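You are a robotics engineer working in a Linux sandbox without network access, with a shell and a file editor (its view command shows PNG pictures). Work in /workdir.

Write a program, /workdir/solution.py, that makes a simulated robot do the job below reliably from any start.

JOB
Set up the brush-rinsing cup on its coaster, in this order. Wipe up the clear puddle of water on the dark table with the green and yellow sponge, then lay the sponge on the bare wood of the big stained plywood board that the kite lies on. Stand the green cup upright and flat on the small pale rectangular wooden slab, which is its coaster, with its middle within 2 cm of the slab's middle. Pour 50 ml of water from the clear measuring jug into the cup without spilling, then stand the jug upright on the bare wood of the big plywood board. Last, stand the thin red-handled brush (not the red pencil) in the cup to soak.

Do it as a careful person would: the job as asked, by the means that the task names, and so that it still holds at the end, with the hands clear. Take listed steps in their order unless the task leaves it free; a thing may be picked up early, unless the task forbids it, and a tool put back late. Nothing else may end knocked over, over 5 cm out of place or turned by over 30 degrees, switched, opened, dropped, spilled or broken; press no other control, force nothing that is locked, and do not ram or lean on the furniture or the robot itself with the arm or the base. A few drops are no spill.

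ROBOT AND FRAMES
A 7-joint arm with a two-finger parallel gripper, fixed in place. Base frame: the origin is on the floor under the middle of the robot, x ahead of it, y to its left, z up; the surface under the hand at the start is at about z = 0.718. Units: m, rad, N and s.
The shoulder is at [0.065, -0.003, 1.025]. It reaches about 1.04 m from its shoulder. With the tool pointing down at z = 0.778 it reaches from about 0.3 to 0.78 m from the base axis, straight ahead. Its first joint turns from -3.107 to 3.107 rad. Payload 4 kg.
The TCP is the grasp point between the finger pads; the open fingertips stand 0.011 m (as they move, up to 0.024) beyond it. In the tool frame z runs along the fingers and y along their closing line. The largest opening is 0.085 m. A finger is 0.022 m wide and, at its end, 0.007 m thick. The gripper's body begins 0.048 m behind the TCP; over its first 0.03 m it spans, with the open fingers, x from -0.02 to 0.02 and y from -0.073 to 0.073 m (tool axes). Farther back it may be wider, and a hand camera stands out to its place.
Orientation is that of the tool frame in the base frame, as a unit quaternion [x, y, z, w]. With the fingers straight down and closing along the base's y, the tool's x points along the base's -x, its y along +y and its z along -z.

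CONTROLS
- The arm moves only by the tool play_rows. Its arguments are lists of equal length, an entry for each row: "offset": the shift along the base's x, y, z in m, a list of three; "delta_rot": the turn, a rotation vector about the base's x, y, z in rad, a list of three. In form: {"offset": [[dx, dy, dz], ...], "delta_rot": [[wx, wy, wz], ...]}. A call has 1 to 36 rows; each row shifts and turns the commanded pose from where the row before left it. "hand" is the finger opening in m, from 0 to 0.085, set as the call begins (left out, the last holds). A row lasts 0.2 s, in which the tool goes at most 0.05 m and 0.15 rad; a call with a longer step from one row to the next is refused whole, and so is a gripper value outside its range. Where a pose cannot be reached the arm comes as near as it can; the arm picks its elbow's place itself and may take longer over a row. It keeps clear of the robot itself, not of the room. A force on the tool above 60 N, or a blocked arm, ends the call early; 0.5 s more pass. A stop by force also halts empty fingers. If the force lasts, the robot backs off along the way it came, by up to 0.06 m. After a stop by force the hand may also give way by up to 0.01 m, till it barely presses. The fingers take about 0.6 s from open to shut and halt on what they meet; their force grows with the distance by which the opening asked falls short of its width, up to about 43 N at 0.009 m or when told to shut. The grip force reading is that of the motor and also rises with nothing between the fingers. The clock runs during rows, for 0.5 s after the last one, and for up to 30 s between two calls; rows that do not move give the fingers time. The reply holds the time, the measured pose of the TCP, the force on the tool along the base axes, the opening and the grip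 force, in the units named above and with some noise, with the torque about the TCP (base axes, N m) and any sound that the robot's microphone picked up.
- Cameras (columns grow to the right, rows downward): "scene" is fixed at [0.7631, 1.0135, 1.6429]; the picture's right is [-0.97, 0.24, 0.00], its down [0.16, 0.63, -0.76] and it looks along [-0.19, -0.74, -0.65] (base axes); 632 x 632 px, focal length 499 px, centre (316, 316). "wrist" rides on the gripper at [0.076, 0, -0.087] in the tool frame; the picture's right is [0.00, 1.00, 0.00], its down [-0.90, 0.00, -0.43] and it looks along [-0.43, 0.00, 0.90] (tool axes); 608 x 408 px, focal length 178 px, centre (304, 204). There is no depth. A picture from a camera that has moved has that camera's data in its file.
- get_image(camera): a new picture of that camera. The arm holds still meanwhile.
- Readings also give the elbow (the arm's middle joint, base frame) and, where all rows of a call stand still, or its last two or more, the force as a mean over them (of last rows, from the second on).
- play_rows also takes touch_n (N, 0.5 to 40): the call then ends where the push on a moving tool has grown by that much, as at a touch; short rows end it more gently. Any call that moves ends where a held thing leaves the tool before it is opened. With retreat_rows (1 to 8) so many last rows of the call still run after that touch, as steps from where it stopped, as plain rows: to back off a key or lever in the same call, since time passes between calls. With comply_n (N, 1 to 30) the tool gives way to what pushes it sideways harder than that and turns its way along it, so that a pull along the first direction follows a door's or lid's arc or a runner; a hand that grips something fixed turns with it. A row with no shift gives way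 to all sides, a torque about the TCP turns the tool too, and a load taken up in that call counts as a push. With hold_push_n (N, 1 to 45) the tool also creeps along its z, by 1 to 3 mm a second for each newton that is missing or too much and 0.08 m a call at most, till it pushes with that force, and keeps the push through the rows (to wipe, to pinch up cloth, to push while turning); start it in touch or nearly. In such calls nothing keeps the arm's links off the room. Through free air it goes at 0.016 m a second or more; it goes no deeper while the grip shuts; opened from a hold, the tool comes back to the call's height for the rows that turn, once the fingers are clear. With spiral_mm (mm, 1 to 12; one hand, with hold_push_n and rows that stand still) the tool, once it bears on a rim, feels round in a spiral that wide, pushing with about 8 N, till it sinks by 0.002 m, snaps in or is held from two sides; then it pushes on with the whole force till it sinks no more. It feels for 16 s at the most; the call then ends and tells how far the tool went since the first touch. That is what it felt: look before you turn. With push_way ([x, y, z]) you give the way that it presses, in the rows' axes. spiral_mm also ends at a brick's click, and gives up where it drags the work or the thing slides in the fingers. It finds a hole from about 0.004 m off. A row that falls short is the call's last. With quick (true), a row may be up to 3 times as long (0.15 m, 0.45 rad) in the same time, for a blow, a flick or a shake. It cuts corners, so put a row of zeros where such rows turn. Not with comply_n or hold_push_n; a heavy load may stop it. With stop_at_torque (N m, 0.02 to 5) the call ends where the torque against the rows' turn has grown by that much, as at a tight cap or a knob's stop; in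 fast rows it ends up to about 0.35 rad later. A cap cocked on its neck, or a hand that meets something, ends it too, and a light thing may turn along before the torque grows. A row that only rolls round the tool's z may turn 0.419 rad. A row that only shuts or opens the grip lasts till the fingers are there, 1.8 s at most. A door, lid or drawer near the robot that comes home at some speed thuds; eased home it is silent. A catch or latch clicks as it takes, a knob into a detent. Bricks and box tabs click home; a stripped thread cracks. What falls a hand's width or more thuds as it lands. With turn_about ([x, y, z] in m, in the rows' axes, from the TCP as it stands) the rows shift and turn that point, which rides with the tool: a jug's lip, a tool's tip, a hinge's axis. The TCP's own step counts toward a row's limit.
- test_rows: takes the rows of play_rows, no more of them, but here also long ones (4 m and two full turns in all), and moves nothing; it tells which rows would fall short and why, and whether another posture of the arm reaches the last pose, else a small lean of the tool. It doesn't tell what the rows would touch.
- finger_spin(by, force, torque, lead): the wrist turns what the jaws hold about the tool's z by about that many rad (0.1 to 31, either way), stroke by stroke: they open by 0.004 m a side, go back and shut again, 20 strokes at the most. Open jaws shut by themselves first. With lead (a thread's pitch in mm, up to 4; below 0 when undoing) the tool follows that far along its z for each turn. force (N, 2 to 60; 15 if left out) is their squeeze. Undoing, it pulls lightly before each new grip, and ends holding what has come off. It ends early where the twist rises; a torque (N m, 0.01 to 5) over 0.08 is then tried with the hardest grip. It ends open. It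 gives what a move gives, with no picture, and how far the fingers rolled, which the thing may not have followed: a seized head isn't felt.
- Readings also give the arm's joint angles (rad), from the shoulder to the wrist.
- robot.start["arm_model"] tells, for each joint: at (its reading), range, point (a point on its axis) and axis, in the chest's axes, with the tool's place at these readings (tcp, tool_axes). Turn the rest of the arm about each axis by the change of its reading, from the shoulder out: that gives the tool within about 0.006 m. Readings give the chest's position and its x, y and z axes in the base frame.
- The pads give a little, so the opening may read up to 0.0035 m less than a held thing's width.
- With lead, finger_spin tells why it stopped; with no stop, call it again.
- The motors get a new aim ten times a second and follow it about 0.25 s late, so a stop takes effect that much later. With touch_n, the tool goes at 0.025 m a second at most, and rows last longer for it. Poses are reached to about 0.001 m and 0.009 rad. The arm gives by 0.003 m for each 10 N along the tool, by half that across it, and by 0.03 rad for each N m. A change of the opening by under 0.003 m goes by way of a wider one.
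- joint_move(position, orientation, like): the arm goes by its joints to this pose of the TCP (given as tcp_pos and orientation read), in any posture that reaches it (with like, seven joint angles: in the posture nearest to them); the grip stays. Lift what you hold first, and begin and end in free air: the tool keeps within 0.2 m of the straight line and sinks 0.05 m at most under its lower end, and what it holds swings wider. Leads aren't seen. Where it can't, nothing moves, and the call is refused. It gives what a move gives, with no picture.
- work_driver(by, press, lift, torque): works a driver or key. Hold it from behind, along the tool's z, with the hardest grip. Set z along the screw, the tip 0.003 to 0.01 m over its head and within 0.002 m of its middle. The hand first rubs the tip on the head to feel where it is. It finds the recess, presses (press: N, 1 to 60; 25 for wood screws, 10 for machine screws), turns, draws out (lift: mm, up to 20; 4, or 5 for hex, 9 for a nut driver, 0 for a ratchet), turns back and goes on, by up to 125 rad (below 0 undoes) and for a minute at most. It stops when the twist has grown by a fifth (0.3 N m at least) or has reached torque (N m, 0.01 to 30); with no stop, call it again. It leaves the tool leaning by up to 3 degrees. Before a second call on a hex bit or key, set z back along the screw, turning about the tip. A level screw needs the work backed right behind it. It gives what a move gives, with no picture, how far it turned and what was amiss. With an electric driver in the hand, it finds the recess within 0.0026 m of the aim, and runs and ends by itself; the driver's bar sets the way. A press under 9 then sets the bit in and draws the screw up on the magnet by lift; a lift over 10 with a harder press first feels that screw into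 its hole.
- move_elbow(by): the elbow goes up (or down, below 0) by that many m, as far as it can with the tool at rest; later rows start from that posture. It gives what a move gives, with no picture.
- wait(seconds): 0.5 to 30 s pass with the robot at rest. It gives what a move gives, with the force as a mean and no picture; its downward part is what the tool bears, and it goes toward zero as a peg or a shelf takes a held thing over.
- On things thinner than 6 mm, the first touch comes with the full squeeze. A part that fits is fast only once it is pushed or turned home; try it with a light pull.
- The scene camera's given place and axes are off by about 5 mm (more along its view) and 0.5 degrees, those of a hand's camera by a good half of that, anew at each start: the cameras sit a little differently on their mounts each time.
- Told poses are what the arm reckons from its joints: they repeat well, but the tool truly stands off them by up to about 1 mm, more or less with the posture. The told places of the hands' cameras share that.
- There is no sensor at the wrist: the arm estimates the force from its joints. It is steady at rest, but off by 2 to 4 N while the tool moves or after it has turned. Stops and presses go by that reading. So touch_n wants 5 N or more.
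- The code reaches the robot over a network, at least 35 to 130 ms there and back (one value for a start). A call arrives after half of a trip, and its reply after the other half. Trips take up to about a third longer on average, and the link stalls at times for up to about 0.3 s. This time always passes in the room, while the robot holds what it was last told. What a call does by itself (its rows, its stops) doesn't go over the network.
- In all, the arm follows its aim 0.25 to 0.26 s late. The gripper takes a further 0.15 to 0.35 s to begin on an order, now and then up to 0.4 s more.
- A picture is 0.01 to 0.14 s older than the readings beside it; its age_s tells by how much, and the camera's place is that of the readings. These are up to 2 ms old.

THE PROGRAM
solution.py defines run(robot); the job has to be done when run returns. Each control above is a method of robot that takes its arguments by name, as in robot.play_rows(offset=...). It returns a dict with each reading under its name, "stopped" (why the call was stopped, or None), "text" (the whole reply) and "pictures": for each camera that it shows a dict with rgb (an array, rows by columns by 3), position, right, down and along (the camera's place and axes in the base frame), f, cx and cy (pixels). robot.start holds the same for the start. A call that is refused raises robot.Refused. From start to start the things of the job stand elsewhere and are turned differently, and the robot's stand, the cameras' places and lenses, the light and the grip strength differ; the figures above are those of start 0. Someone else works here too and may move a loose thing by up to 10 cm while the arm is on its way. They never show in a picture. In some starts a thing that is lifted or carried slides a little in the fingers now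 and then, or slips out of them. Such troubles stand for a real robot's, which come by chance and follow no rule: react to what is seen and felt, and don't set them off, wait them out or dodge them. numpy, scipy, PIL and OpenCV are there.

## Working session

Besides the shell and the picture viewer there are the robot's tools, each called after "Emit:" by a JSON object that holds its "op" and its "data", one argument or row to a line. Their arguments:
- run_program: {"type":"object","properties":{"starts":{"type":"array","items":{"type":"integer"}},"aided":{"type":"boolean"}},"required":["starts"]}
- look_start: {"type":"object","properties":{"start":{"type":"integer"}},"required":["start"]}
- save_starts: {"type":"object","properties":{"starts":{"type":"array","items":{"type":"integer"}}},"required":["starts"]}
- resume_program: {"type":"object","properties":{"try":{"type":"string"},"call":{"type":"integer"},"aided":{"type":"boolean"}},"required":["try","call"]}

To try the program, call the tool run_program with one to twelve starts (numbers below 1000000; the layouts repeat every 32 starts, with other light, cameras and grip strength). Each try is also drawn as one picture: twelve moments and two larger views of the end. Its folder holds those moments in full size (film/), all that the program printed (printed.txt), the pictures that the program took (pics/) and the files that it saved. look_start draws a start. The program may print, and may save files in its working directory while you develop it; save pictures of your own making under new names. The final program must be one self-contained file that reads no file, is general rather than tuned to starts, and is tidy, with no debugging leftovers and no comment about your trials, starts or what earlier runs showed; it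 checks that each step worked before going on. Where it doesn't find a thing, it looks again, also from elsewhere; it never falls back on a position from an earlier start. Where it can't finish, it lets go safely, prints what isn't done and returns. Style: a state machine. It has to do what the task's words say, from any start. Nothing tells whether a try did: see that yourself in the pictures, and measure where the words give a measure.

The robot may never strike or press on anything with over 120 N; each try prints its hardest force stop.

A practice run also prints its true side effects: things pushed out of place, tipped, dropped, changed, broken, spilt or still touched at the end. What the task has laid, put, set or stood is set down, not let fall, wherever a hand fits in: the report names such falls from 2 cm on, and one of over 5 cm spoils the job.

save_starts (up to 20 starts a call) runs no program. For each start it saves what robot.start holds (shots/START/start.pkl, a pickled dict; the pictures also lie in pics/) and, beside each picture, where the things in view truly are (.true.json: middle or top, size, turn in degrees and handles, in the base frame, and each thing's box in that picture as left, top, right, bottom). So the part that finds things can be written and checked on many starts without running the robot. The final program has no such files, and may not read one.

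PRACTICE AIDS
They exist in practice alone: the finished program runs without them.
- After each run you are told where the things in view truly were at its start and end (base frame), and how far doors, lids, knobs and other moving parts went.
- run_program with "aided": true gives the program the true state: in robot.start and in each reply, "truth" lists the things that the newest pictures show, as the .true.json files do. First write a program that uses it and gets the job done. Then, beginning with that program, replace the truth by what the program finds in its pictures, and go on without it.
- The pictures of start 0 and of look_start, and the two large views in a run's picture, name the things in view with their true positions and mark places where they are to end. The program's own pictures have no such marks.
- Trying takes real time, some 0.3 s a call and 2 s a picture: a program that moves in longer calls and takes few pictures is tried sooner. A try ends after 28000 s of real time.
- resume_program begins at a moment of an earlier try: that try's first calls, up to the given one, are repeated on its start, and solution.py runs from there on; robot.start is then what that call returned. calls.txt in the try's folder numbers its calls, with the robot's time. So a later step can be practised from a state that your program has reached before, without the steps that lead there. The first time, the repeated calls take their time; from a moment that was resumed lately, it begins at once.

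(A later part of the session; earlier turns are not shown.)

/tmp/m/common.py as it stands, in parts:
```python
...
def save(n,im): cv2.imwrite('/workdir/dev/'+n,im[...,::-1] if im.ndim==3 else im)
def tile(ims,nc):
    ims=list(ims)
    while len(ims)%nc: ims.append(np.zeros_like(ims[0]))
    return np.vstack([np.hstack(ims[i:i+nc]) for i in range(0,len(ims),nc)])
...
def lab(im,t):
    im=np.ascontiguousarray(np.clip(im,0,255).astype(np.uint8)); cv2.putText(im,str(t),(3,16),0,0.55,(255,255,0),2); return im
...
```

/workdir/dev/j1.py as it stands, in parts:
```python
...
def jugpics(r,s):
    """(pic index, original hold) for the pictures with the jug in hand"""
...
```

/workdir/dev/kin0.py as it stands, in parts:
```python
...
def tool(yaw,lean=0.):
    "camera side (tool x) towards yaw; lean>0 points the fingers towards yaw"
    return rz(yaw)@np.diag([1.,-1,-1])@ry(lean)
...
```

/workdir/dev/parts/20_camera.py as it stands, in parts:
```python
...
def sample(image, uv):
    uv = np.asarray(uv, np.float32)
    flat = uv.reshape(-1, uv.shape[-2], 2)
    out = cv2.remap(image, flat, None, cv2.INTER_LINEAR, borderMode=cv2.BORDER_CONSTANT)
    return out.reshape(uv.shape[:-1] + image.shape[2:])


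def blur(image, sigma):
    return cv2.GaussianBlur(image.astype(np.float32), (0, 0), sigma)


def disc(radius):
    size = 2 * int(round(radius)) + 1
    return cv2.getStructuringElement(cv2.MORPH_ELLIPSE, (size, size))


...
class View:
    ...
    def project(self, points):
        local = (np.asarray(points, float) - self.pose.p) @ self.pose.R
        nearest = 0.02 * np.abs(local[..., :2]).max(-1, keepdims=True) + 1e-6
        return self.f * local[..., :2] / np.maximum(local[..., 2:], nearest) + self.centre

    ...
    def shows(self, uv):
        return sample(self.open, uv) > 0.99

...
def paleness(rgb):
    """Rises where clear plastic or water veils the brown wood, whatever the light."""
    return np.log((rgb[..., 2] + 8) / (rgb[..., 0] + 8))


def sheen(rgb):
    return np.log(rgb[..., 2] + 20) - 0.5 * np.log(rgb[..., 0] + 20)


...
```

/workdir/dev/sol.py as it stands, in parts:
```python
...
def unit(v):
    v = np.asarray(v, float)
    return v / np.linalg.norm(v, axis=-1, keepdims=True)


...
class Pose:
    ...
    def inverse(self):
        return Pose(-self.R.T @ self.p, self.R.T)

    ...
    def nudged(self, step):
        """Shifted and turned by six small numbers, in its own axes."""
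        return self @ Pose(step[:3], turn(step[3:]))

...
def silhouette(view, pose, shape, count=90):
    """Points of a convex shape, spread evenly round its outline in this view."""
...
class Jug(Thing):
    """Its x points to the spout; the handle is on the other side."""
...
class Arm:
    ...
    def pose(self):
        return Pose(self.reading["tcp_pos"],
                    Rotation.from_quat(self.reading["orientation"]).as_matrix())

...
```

View /workdir/dev/a.png

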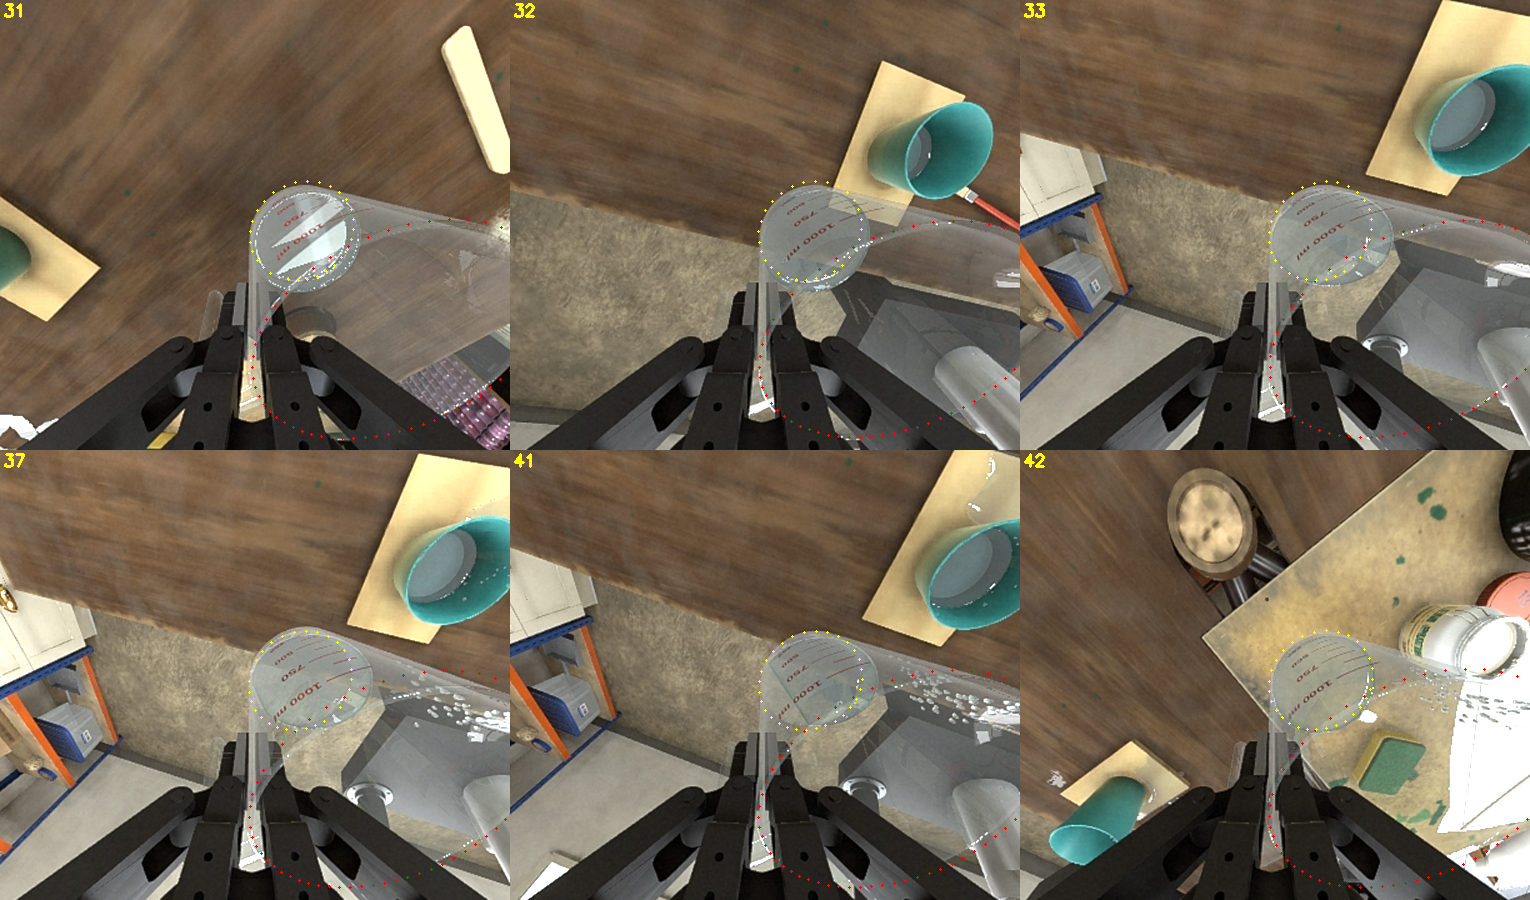

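```bash
cd /workdir/dev; cat > j2.py <<'E'
from j1 import *
import time
def est(view,tool,pose,lo=-0.012):
    hold=tool.inverse()@pose
    layer=blur(paleness(view.rgb),1.3)
    G=np.dstack(np.gradient(layer)[::-1]).astype(np.float32)/0.012
    G*=cv2.erode(view.open,disc(3))[...,None]
    def score(p):
        sil=view.project(p(silhouette(view,p,Jug.shape,160)))
        rim=view.project(p(Jug.RIM))
        out=[]
        for uv,sg in (sil,-1),(rim,1):
            t=unit(np.roll(uv,-1,0)-np.roll(uv,1,0)+1e-9); n=np.c_[t[:,1],-t[:,0]]; n*=np.sign(np.sum(n*(uv-uv.mean(0))))
            e=np.clip(sg*np.sum(sample(G,uv)*n,1),-0.3,1); ok=view.shows(uv)
            if sg==1:
                loc=p.inverse()(view.pose.p); ok&=(Jug.RIM[:,:2]@loc[:2])>Jug.RADIUS**2
            out.append(e[ok].sum()/(ok.sum()+3))
        return out
    res=[]
    for sw in np.radians(np.arange(-14,15,2)):
        for sl in np.arange(lo,0.026,0.002):
            for tw in np.radians(np.arange(-6,7,2)):
                a,b=score(tool.nudged([0,0,sl,0,sw,tw])@hold); res.append((a+0.5*b,a,b,np.degrees(sw),sl*1e3,np.degrees(tw)))
    return np.array(res)
if __name__=='__main__':
  for s in eval(sys.argv[1]):
    V,P=jugpics(17,s); print('start',s)
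    for i,h in P[:14]:
        t=time.time(); r=est(V[i],V[i].tool,V[i].tool@h); b=r[r[:,0].argmax()]
        far=r[(np.abs(r[:,3]-b[3])>6)|(np.abs(r[:,4]-b[4])>8)]
        print(i,b.round(2).tolist(),'other',far[far[:,0].argmax()].round(2).tolist())
E
timeout 550 python j2.py "[14,3]" > o1.txt & timeout 550 python j2.py "[11,12]" > o2.txt; wait; cat o1.txt o2.txt
```

```text
start 14
31 [0.88, 0.73, 0.31, 0.0, 2.0, 4.0] other [0.75, 0.61, 0.26, -4.0, 24.0, 2.0]
32 [1.01, 0.83, 0.35, 0.0, 0.0, 2.0] other [0.8, 0.62, 0.38, -2.0, 22.0, 0.0]
33 [0.87, 0.71, 0.31, 0.0, 0.0, 2.0] other [0.79, 0.61, 0.35, -4.0, 24.0, 2.0]
34 [0.75, 0.6, 0.3, 0.0, -4.0, 2.0] other [0.63, 0.51, 0.23, -6.0, 24.0, 4.0]
35 [0.83, 0.66, 0.34, -2.0, -4.0, 2.0] other [0.81, 0.65, 0.32, -4.0, 24.0, 2.0]
36 [0.73, 0.66, 0.14, 0.0, 0.0, 0.0] other [0.66, 0.52, 0.29, -6.0, 24.0, 4.0]
37 [0.93, 0.68, 0.51, 4.0, 0.0, 4.0] other [0.86, 0.69, 0.33, 0.0, 22.0, 2.0]
38 [0.84, 0.63, 0.42, 4.0, -4.0, 2.0] other [0.7, 0.58, 0.25, 4.0, 6.0, 2.0]
39 [0.92, 0.67, 0.5, 4.0, 0.0, 4.0] other [0.87, 0.68, 0.38, 0.0, 22.0, 2.0]
40 [0.83, 0.59, 0.47, 2.0, 4.0, 4.0] other [0.71, 0.54, 0.35, 2.0, -6.0, 4.0]
41 [0.81, 0.62, 0.38, 2.0, 4.0, 4.0] other [0.78, 0.66, 0.24, 2.0, -6.0, 0.0]
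42 [0.75, 0.55, 0.41, 0.0, 16.0, 6.0] other [0.73, 0.54, 0.4, 4.0, 2.0, 6.0]
43 [0.96, 0.76, 0.4, 2.0, 4.0, 4.0] other [0.81, 0.68, 0.25, 2.0, -10.0, 4.0]
44 [0.94, 0.74, 0.4, 2.0, 4.0, 4.0] other [0.79, 0.59, 0.39, 0.0, -6.0, 0.0]
start 3
31 [0.85, 0.62, 0.46, 0.0, -2.0, 0.0] other [0.71, 0.57, 0.28, -2.0, -12.0, 2.0]
32 [0.78, 0.64, 0.27, 2.0, 8.0, -4.0] other [0.77, 0.59, 0.36, 0.0, -2.0, 0.0]
33 [0.73, 0.6, 0.26, 0.0, -6.0, 2.0] other [0.62, 0.51, 0.21, -2.0, 16.0, 2.0]
34 [0.61, 0.48, 0.27, 0.0, -10.0, 2.0] other [0.59, 0.47, 0.23, 2.0, 2.0, -2.0]
35 [0.76, 0.48, 0.55, 2.0, 0.0, 0.0] other [0.74, 0.59, 0.3, -2.0, -10.0, 2.0]
36 [0.63, 0.44, 0.39, 2.0, 2.0, -4.0] other [0.63, 0.51, 0.25, 0.0, -12.0, 2.0]
37 [0.79, 0.54, 0.51, 0.0, -4.0, 0.0] other [0.64, 0.57, 0.15, 0.0, 24.0, 0.0]
38 [0.77, 0.49, 0.55, 2.0, 2.0, -2.0] other [0.71, 0.54, 0.35, 0.0, -8.0, 2.0]
39 [0.78, 0.55, 0.46, 2.0, -2.0, 0.0] other [0.7, 0.57, 0.27, -2.0, -12.0, 4.0]
40 [0.68, 0.5, 0.37, 0.0, -10.0, 0.0] other [0.66, 0.48, 0.36, 2.0, 2.0, -4.0]
41 [0.81, 0.43, 0.75, 0.0, -2.0, -2.0] other [0.69, 0.59, 0.2, -2.0, -12.0, 4.0]
42 [1.0, 0.72, 0.58, 2.0, 2.0, -4.0] other [0.79, 0.66, 0.27, 2.0, -8.0, -4.0]
43 [1.16, 0.87, 0.58, 2.0, 2.0, -2.0] other [0.8, 0.69, 0.22, 2.0, -8.0, -2.0]
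44 [1.02, 0.82, 0.42, 2.0, 2.0, -2.0] other [0.73, 0.69, 0.09, 2.0, 14.0, -2.0]
start 11
37 [0.83, 0.65, 0.36, 0.0, -2.0, 0.0] other [0.72, 0.61, 0.21, 0.0, -12.0, 2.0]
38 [0.83, 0.6, 0.45, 0.0, 2.0, -2.0] other [0.67, 0.55, 0.25, -2.0, -12.0, 2.0]
39 [0.85, 0.68, 0.34, -2.0, -12.0, 0.0] other [0.78, 0.6, 0.36, 0.0, -2.0, 0.0]
40 [0.75, 0.64, 0.21, 0.0, 2.0, -2.0] other [0.71, 0.55, 0.31, 0.0, -8.0, 0.0]
41 [0.87, 0.6, 0.53, 2.0, 0.0, 0.0] other [0.82, 0.69, 0.24, 0.0, -12.0, 2.0]
42 [0.79, 0.66, 0.26, 0.0, 2.0, -4.0] other [0.73, 0.54, 0.37, 2.0, -12.0, 0.0]
43 [0.83, 0.67, 0.33, 2.0, -6.0, 0.0] other [0.67, 0.46, 0.43, 4.0, 6.0, -2.0]
44 [0.75, 0.6, 0.31, 2.0, -10.0, 0.0] other [0.74, 0.65, 0.18, 2.0, 2.0, -4.0]
45 [0.91, 0.55, 0.7, 2.0, -2.0, -2.0] other [0.73, 0.68, 0.11, 2.0, -12.0, 0.0]
46 [0.82, 0.69, 0.26, 2.0, 2.0, -4.0] other [0.73, 0.58, 0.31, 0.0, -12.0, 0.0]
47 [0.91, 0.64, 0.52, 2.0, -2.0, -2.0] other [0.77, 0.56, 0.43, 6.0, 6.0, -4.0]
48 [0.8, 0.66, 0.28, 4.0, 2.0, -4.0] other [0.73, 0.57, 0.32, 2.0, -10.0, 0.0]
49 [0.96, 0.64, 0.63, 4.0, -2.0, -2.0] other [0.76, 0.71, 0.1, 4.0, -12.0, -2.0]
50 [0.85, 0.65, 0.4, 4.0, 2.0, -4.0] other [0.75, 0.58, 0.33, 2.0, -12.0, 0.0]
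start 12
33 [0.82, 0.66, 0.32, 0.0, 0.0, 0.0] other [0.63, 0.5, 0.26, -2.0, -12.0, 2.0]
34 [0.75, 0.6, 0.31, 0.0, 0.0, 0.0] other [0.67, 0.52, 0.31, -2.0, 10.0, 2.0]
35 [0.65, 0.46, 0.37, 0.0, 0.0, 0.0] other [0.63, 0.55, 0.18, 0.0, -10.0, 2.0]
36 [0.69, 0.53, 0.31, 2.0, 2.0, -2.0] other [0.68, 0.48, 0.41, 0.0, -12.0, 2.0]
37 [0.68, 0.54, 0.29, 0.0, 0.0, 0.0] other [0.62, 0.52, 0.19, 0.0, -10.0, 2.0]
38 [0.71, 0.54, 0.33, 2.0, 2.0, -2.0] other [0.65, 0.49, 0.32, 0.0, -12.0, 2.0]
39 [0.67, 0.53, 0.28, 0.0, 0.0, 0.0] other [0.58, 0.51, 0.14, 0.0, 20.0, -2.0]
40 [0.67, 0.5, 0.33, 0.0, -10.0, 2.0] other [0.64, 0.54, 0.2, 2.0, 2.0, -2.0]
41 [0.65, 0.49, 0.33, 0.0, 0.0, 0.0] other [0.61, 0.54, 0.14, 0.0, -10.0, 2.0]
42 [0.92, 0.76, 0.32, 0.0, 0.0, 0.0] other [0.65, 0.65, 0.01, -2.0, 10.0, 2.0]
43 [0.85, 0.7, 0.3, 0.0, -4.0, 2.0] other [0.72, 0.68, 0.09, -2.0, 6.0, 2.0]
```

```bash
cd /workdir/dev; cat > j3.py <<'E'
from j1 import *
ims=[]
for s,k in (3,0),(3,4),(11,0),(12,2),(16,0),(10,2):
    V,P=jugpics(17,s); i,h=P[k]; v=V[i]
    ims.append(lab(v.rgb[60:400]*1.2,(s,i)))
save('a.png',tile(ims,2))
E
python j3.py
```

```text
Traceback (most recent call last):
  File "/workdir/dev/j3.py", line 4, in <module>
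    V,P=jugpics(17,s); i,h=P[k]; v=V[i]
        ~~~~~~~^^^^^^
  File "/workdir/dev/j1.py", line 17, in jugpics
    if m: pose=standing(eval(m[2]),eval(m[2])[2],np.radians(float(m[3])))
                                                            ~~~~~^^^^^^
ValueError: could not convert string to float: '-128.7), False) (0.0, [0.5003, 0.5768, 0.718], (175.9'
```

View /workdir/dev/a.png

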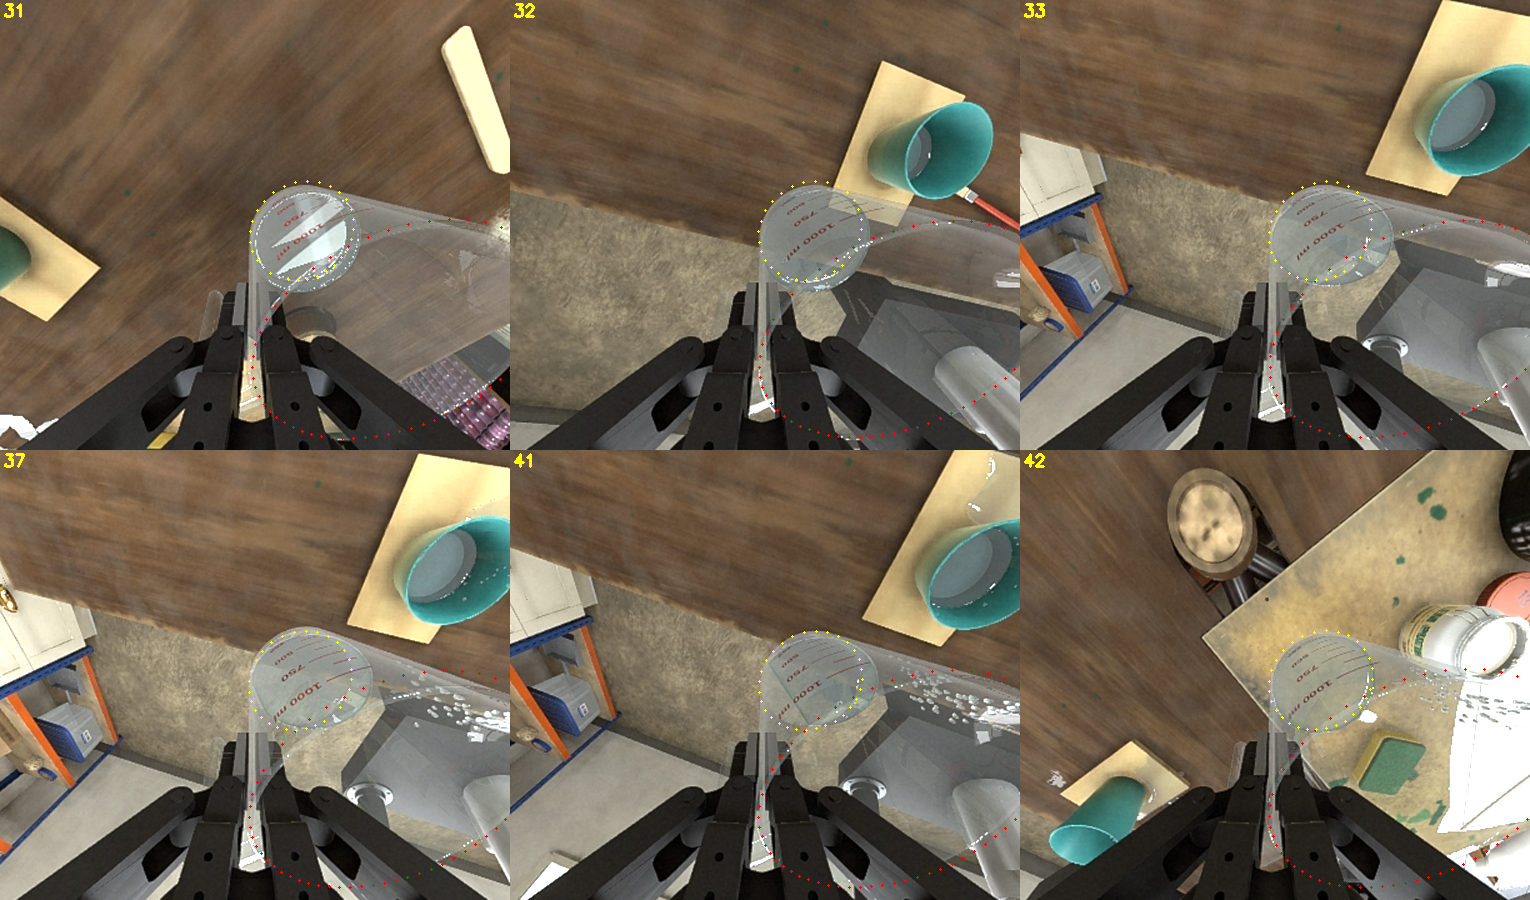

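```bash
cd /workdir/dev; sed -i 's/\\\[(\.\*?)\\\], \\((\.\*?)\\), True/\\[([^]]*)\\], \\(([^)]*)\\), True/' j1.py; grep -n "True" j1.py; python j3.py && echo ok
```

```text
16:        m=re.match(r'jug \(\(([\d.]+)\), \[([^]]*)\], \(([^)]*)\), True',l)
ok
```

View /workdir/dev/a.png

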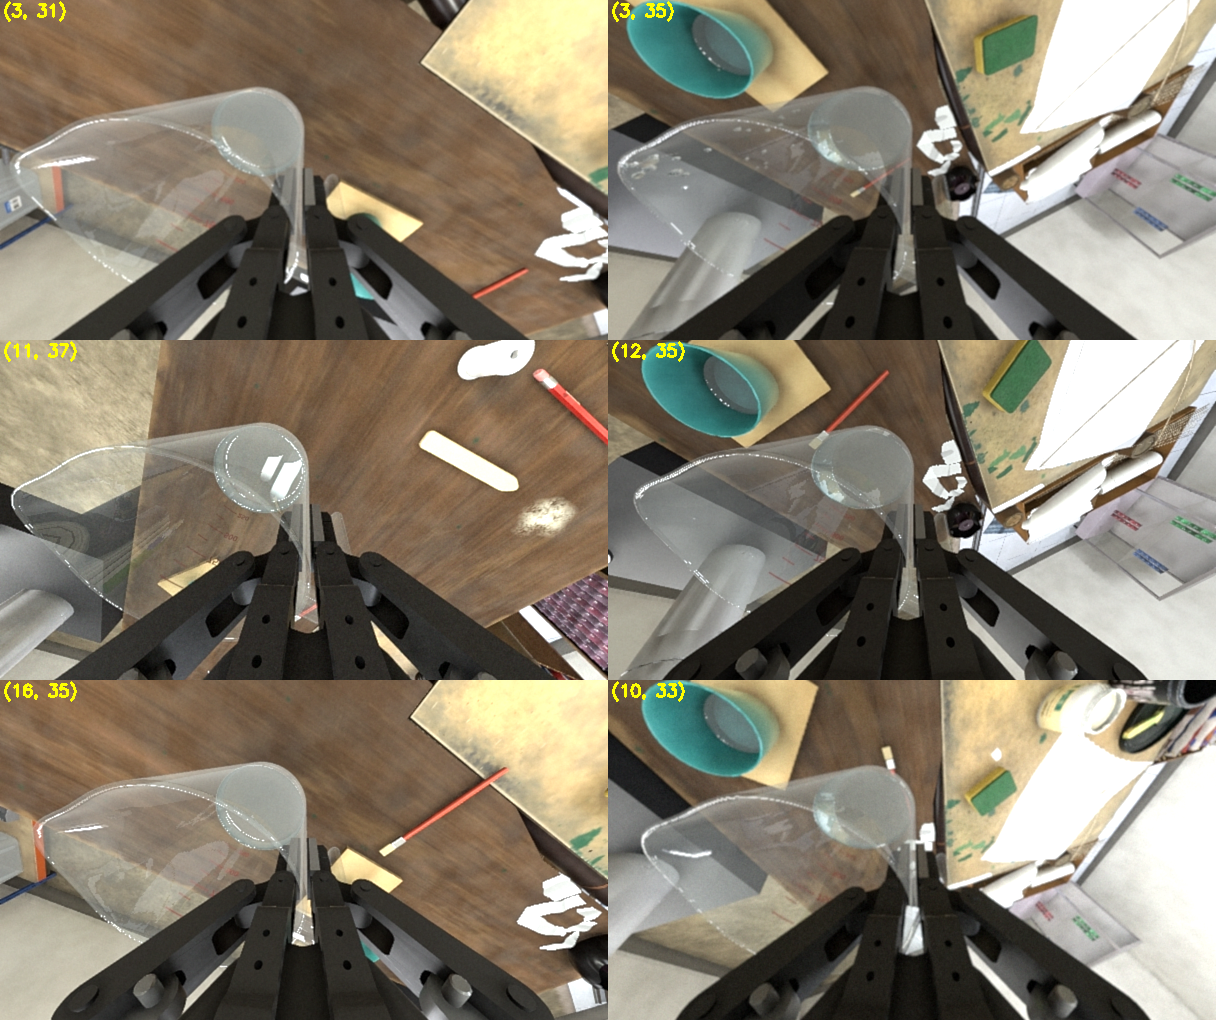

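```bash
cd /workdir/dev; cat > j2.py <<'E'
from j1 import *
import time
def est(view,tool,pose,lo=-0.012):
    hold=tool.inverse()@pose
    pale=blur(paleness(view.rgb),1.0); layer=sheen(view.rgb)
    lines=np.clip((blur(layer,0.8)-blur(layer,2.5))/0.05,0,1)*cv2.erode(view.open,disc(3))
    lines=blur(cv2.dilate(lines,disc(2)),1.0); lines=lines-blur(lines,8)
    res=[]
    for sw in np.radians(np.arange(-14,15,2)):
      for sl in np.arange(lo,0.026,0.002):
        sil=silhouette(view,tool.nudged([0,0,sl,0,sw,0])@hold,Jug.shape,160)
        for tw in np.radians(np.arange(-6,7,1.5)):
            p=tool.nudged([0,0,sl,0,sw,tw])@hold
            uv=view.project(p(sil)); t=unit(np.roll(uv,-1,0)-np.roll(uv,1,0)+1e-9); n=np.c_[t[:,1],-t[:,0]]; n*=np.sign(np.sum(n*(uv-uv.mean(0))))
            ok=view.shows(uv); a=np.clip((sample(pale,uv-2.5*n)-sample(pale,uv+2.5*n))/0.08,-0.3,1)[ok].sum()/(ok.sum()+3)
            uv=view.project(p(Jug.RIM*[.985,.985,1])); ok=view.shows(uv); w=np.linalg.norm(uv-np.roll(uv,1,0),axis=1)*ok
            b=(sample(lines,uv)*w).sum()/(w.sum()+20)
            res.append((a+2*b,a,b,np.degrees(sw),sl*1e3,np.degrees(tw)))
    return np.array(res)
if __name__=='__main__':
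  for s in eval(sys.argv[1]):
    V,P=jugpics(17,s); print('start',s)
    for i,h in P[:2]+P[2:-4][::3][:5]+P[-4:]:
        t=time.time(); r=est(V[i],V[i].tool,V[i].tool@h); b=r[r[:,0].argmax()]
        far=r[(np.abs(r[:,3]-b[3])>6)|(np.abs(r[:,4]-b[4])>8)]
        print(i,b.round(2).tolist(),'other',far[far[:,0].argmax()][[0,3,4]].round(2).tolist())
E
timeout 550 python j2.py "[14,3,10]" > o1.txt & timeout 550 python j2.py "[11,12,16]" > o2.txt; wait; paste o1.txt o2.txt | sed 's/\.0,/,/g; s/\.0\]/]/g'
```

```text
start 14	start 11
31 [1.26, 0.82, 0.22, 0, 2, 1.5] other [0.84, 0, 20]	37 [1.33, 0.72, 0.31, 0, 2, 0] other [0.75, 0, -8]
32 [1.45, 0.9, 0.27, 0, 0, 0] other [0.89, -2, 22]	38 [1.28, 0.6, 0.34, 0, 2, 0] other [0.74, 2, -12]
33 [1.38, 0.78, 0.3, 0, 0, 0] other [0.91, -4, 20]	39 [1.4, 0.69, 0.35, 0, 2, 0] other [0.79, -2, -12]
36 [0.92, 0.62, 0.15, 0, 0, 0] other [0.72, -2, 24]	42 [1.06, 0.6, 0.23, 0, 2, -1.5] other [0.65, 0, -12]
39 [1.24, 0.77, 0.23, 4, 0, 1.5] other [0.93, 6, -10]	45 [1.25, 0.55, 0.35, 4, 2, 0] other [0.74, 2, -8]
42 [0.84, 0.58, 0.13, 4, 14, 6] other [0.72, 2, 2]	48 [1.09, 0.62, 0.23, 4, 2, -1.5] other [0.74, 2, 24]
45 [1.18, 0.88, 0.15, 0, 10, 0] other [0.83, 2, -12]	51 [1.06, 0.56, 0.25, 6, 2, -1.5] other [0.83, 6, -12]
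57 [1.24, 0.87, 0.19, -2, 16, 3] other [0.83, 0, 4]	62 [1.37, 0.95, 0.21, 0, 10, 1.5] other [0.85, 0, -4]
58 [1.18, 0.84, 0.17, 0, 16, 1.5] other [0.84, -2, 2]	63 [1.39, 0.94, 0.22, 0, 8, 1.5] other [0.91, 2, -8]
59 [1.16, 0.89, 0.13, 0, 16, 0] other [0.83, 2, -6]	64 [1.42, 0.92, 0.25, 0, 8, 1.5] other [0.9, -6, 8]
60 [1.24, 0.86, 0.19, 0, 16, 1.5] other [0.84, 0, -4]	65 [1.34, 0.91, 0.21, 0, 6, 1.5] other [0.89, -6, 8]
start 3	start 12
31 [1.49, 0.78, 0.36, 0, 2, 0] other [0.92, -6, -4]	33 [1.43, 0.8, 0.31, 0, 0, 1.5] other [0.91, 6, 8]
32 [1.46, 0.76, 0.35, 0, 0, 0] other [1.02, -6, -6]	34 [1.45, 0.74, 0.36, 0, 0, 1.5] other [0.91, -8, -8]
33 [1.29, 0.66, 0.31, 0, 2, 0] other [0.86, -4, -12]	35 [1.26, 0.7, 0.28, 0, 2, 1.5] other [0.84, -2, 12]
36 [0.77, 0.49, 0.14, 0, 0, 3] other [0.7, -2, 20]	38 [0.85, 0.52, 0.16, 0, 2, -1.5] other [0.71, 4, -12]
39 [1.33, 0.65, 0.34, 2, 2, 0] other [0.85, 4, -10]	40 [0.86, 0.52, 0.17, 0, 2, -3] other [0.65, -2, 22]
42 [1.27, 0.84, 0.21, 2, 2, 0] other [0.95, 0, -12]	41 [1.24, 0.64, 0.3, 0, 0, 1.5] other [0.87, -2, 10]
45 [1.39, 0.75, 0.32, 2, 2, 0] other [0.86, -2, 12]	42 [1.52, 0.9, 0.31, 0, 0, 1.5] other [0.82, -6, -4]
46 [1.4, 0.74, 0.33, 2, 2, 0] other [0.85, -2, 12]	43 [1.31, 0.83, 0.24, 0, 0, 1.5] other [0.8, 2, -12]
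53 [1.37, 0.78, 0.3, -2, 2, -1.5] other [0.88, 6, 10]	start 16
54 [1.5, 0.91, 0.29, 0, 2, 0] other [0.89, 0, -10]	35 [1.53, 0.88, 0.33, -2, 0, -1.5] other [0.81, 10, 10]
start 10	36 [1.53, 0.75, 0.39, 0, 0, -1.5] other [0.89, -6, -6]
31 [1.26, 0.66, 0.3, 0, 4, 1.5] other [0.78, -10, -8]	37 [1.27, 0.65, 0.31, -2, 0, -1.5] other [0.77, 0, 10]
32 [1.2, 0.58, 0.31, 0, 2, 0] other [0.7, 0, 12]	40 [0.89, 0.6, 0.14, 2, 2, -4.5] other [0.81, 0, 20]
33 [1.26, 0.61, 0.33, 0, 4, 0] other [0.76, 0, 16]	41 [1.33, 0.7, 0.32, 0, 0, -1.5] other [0.82, 12, 12]
36 [1.1, 0.63, 0.23, -2, 4, -3] other [0.76, 0, 22]	42 [0.86, 0.57, 0.15, 0, 0, 1.5] other [0.83, 0, 20]
37 [1.12, 0.66, 0.23, 0, 4, 0] other [0.78, 0, 16]	43 [1.27, 0.65, 0.31, 0, 0, -1.5] other [0.83, 12, 12]
38 [0.98, 0.66, 0.16, 0, 2, 3] other [0.76, -2, 20]	44 [1.36, 0.83, 0.26, 2, 0, 0] other [0.84, 0, 18]
39 [1.12, 0.57, 0.27, 2, 4, 0] other [0.76, 0, 22]	
40 [1.38, 0.91, 0.24, 0, 4, 0] other [0.88, 0, -12]	
```

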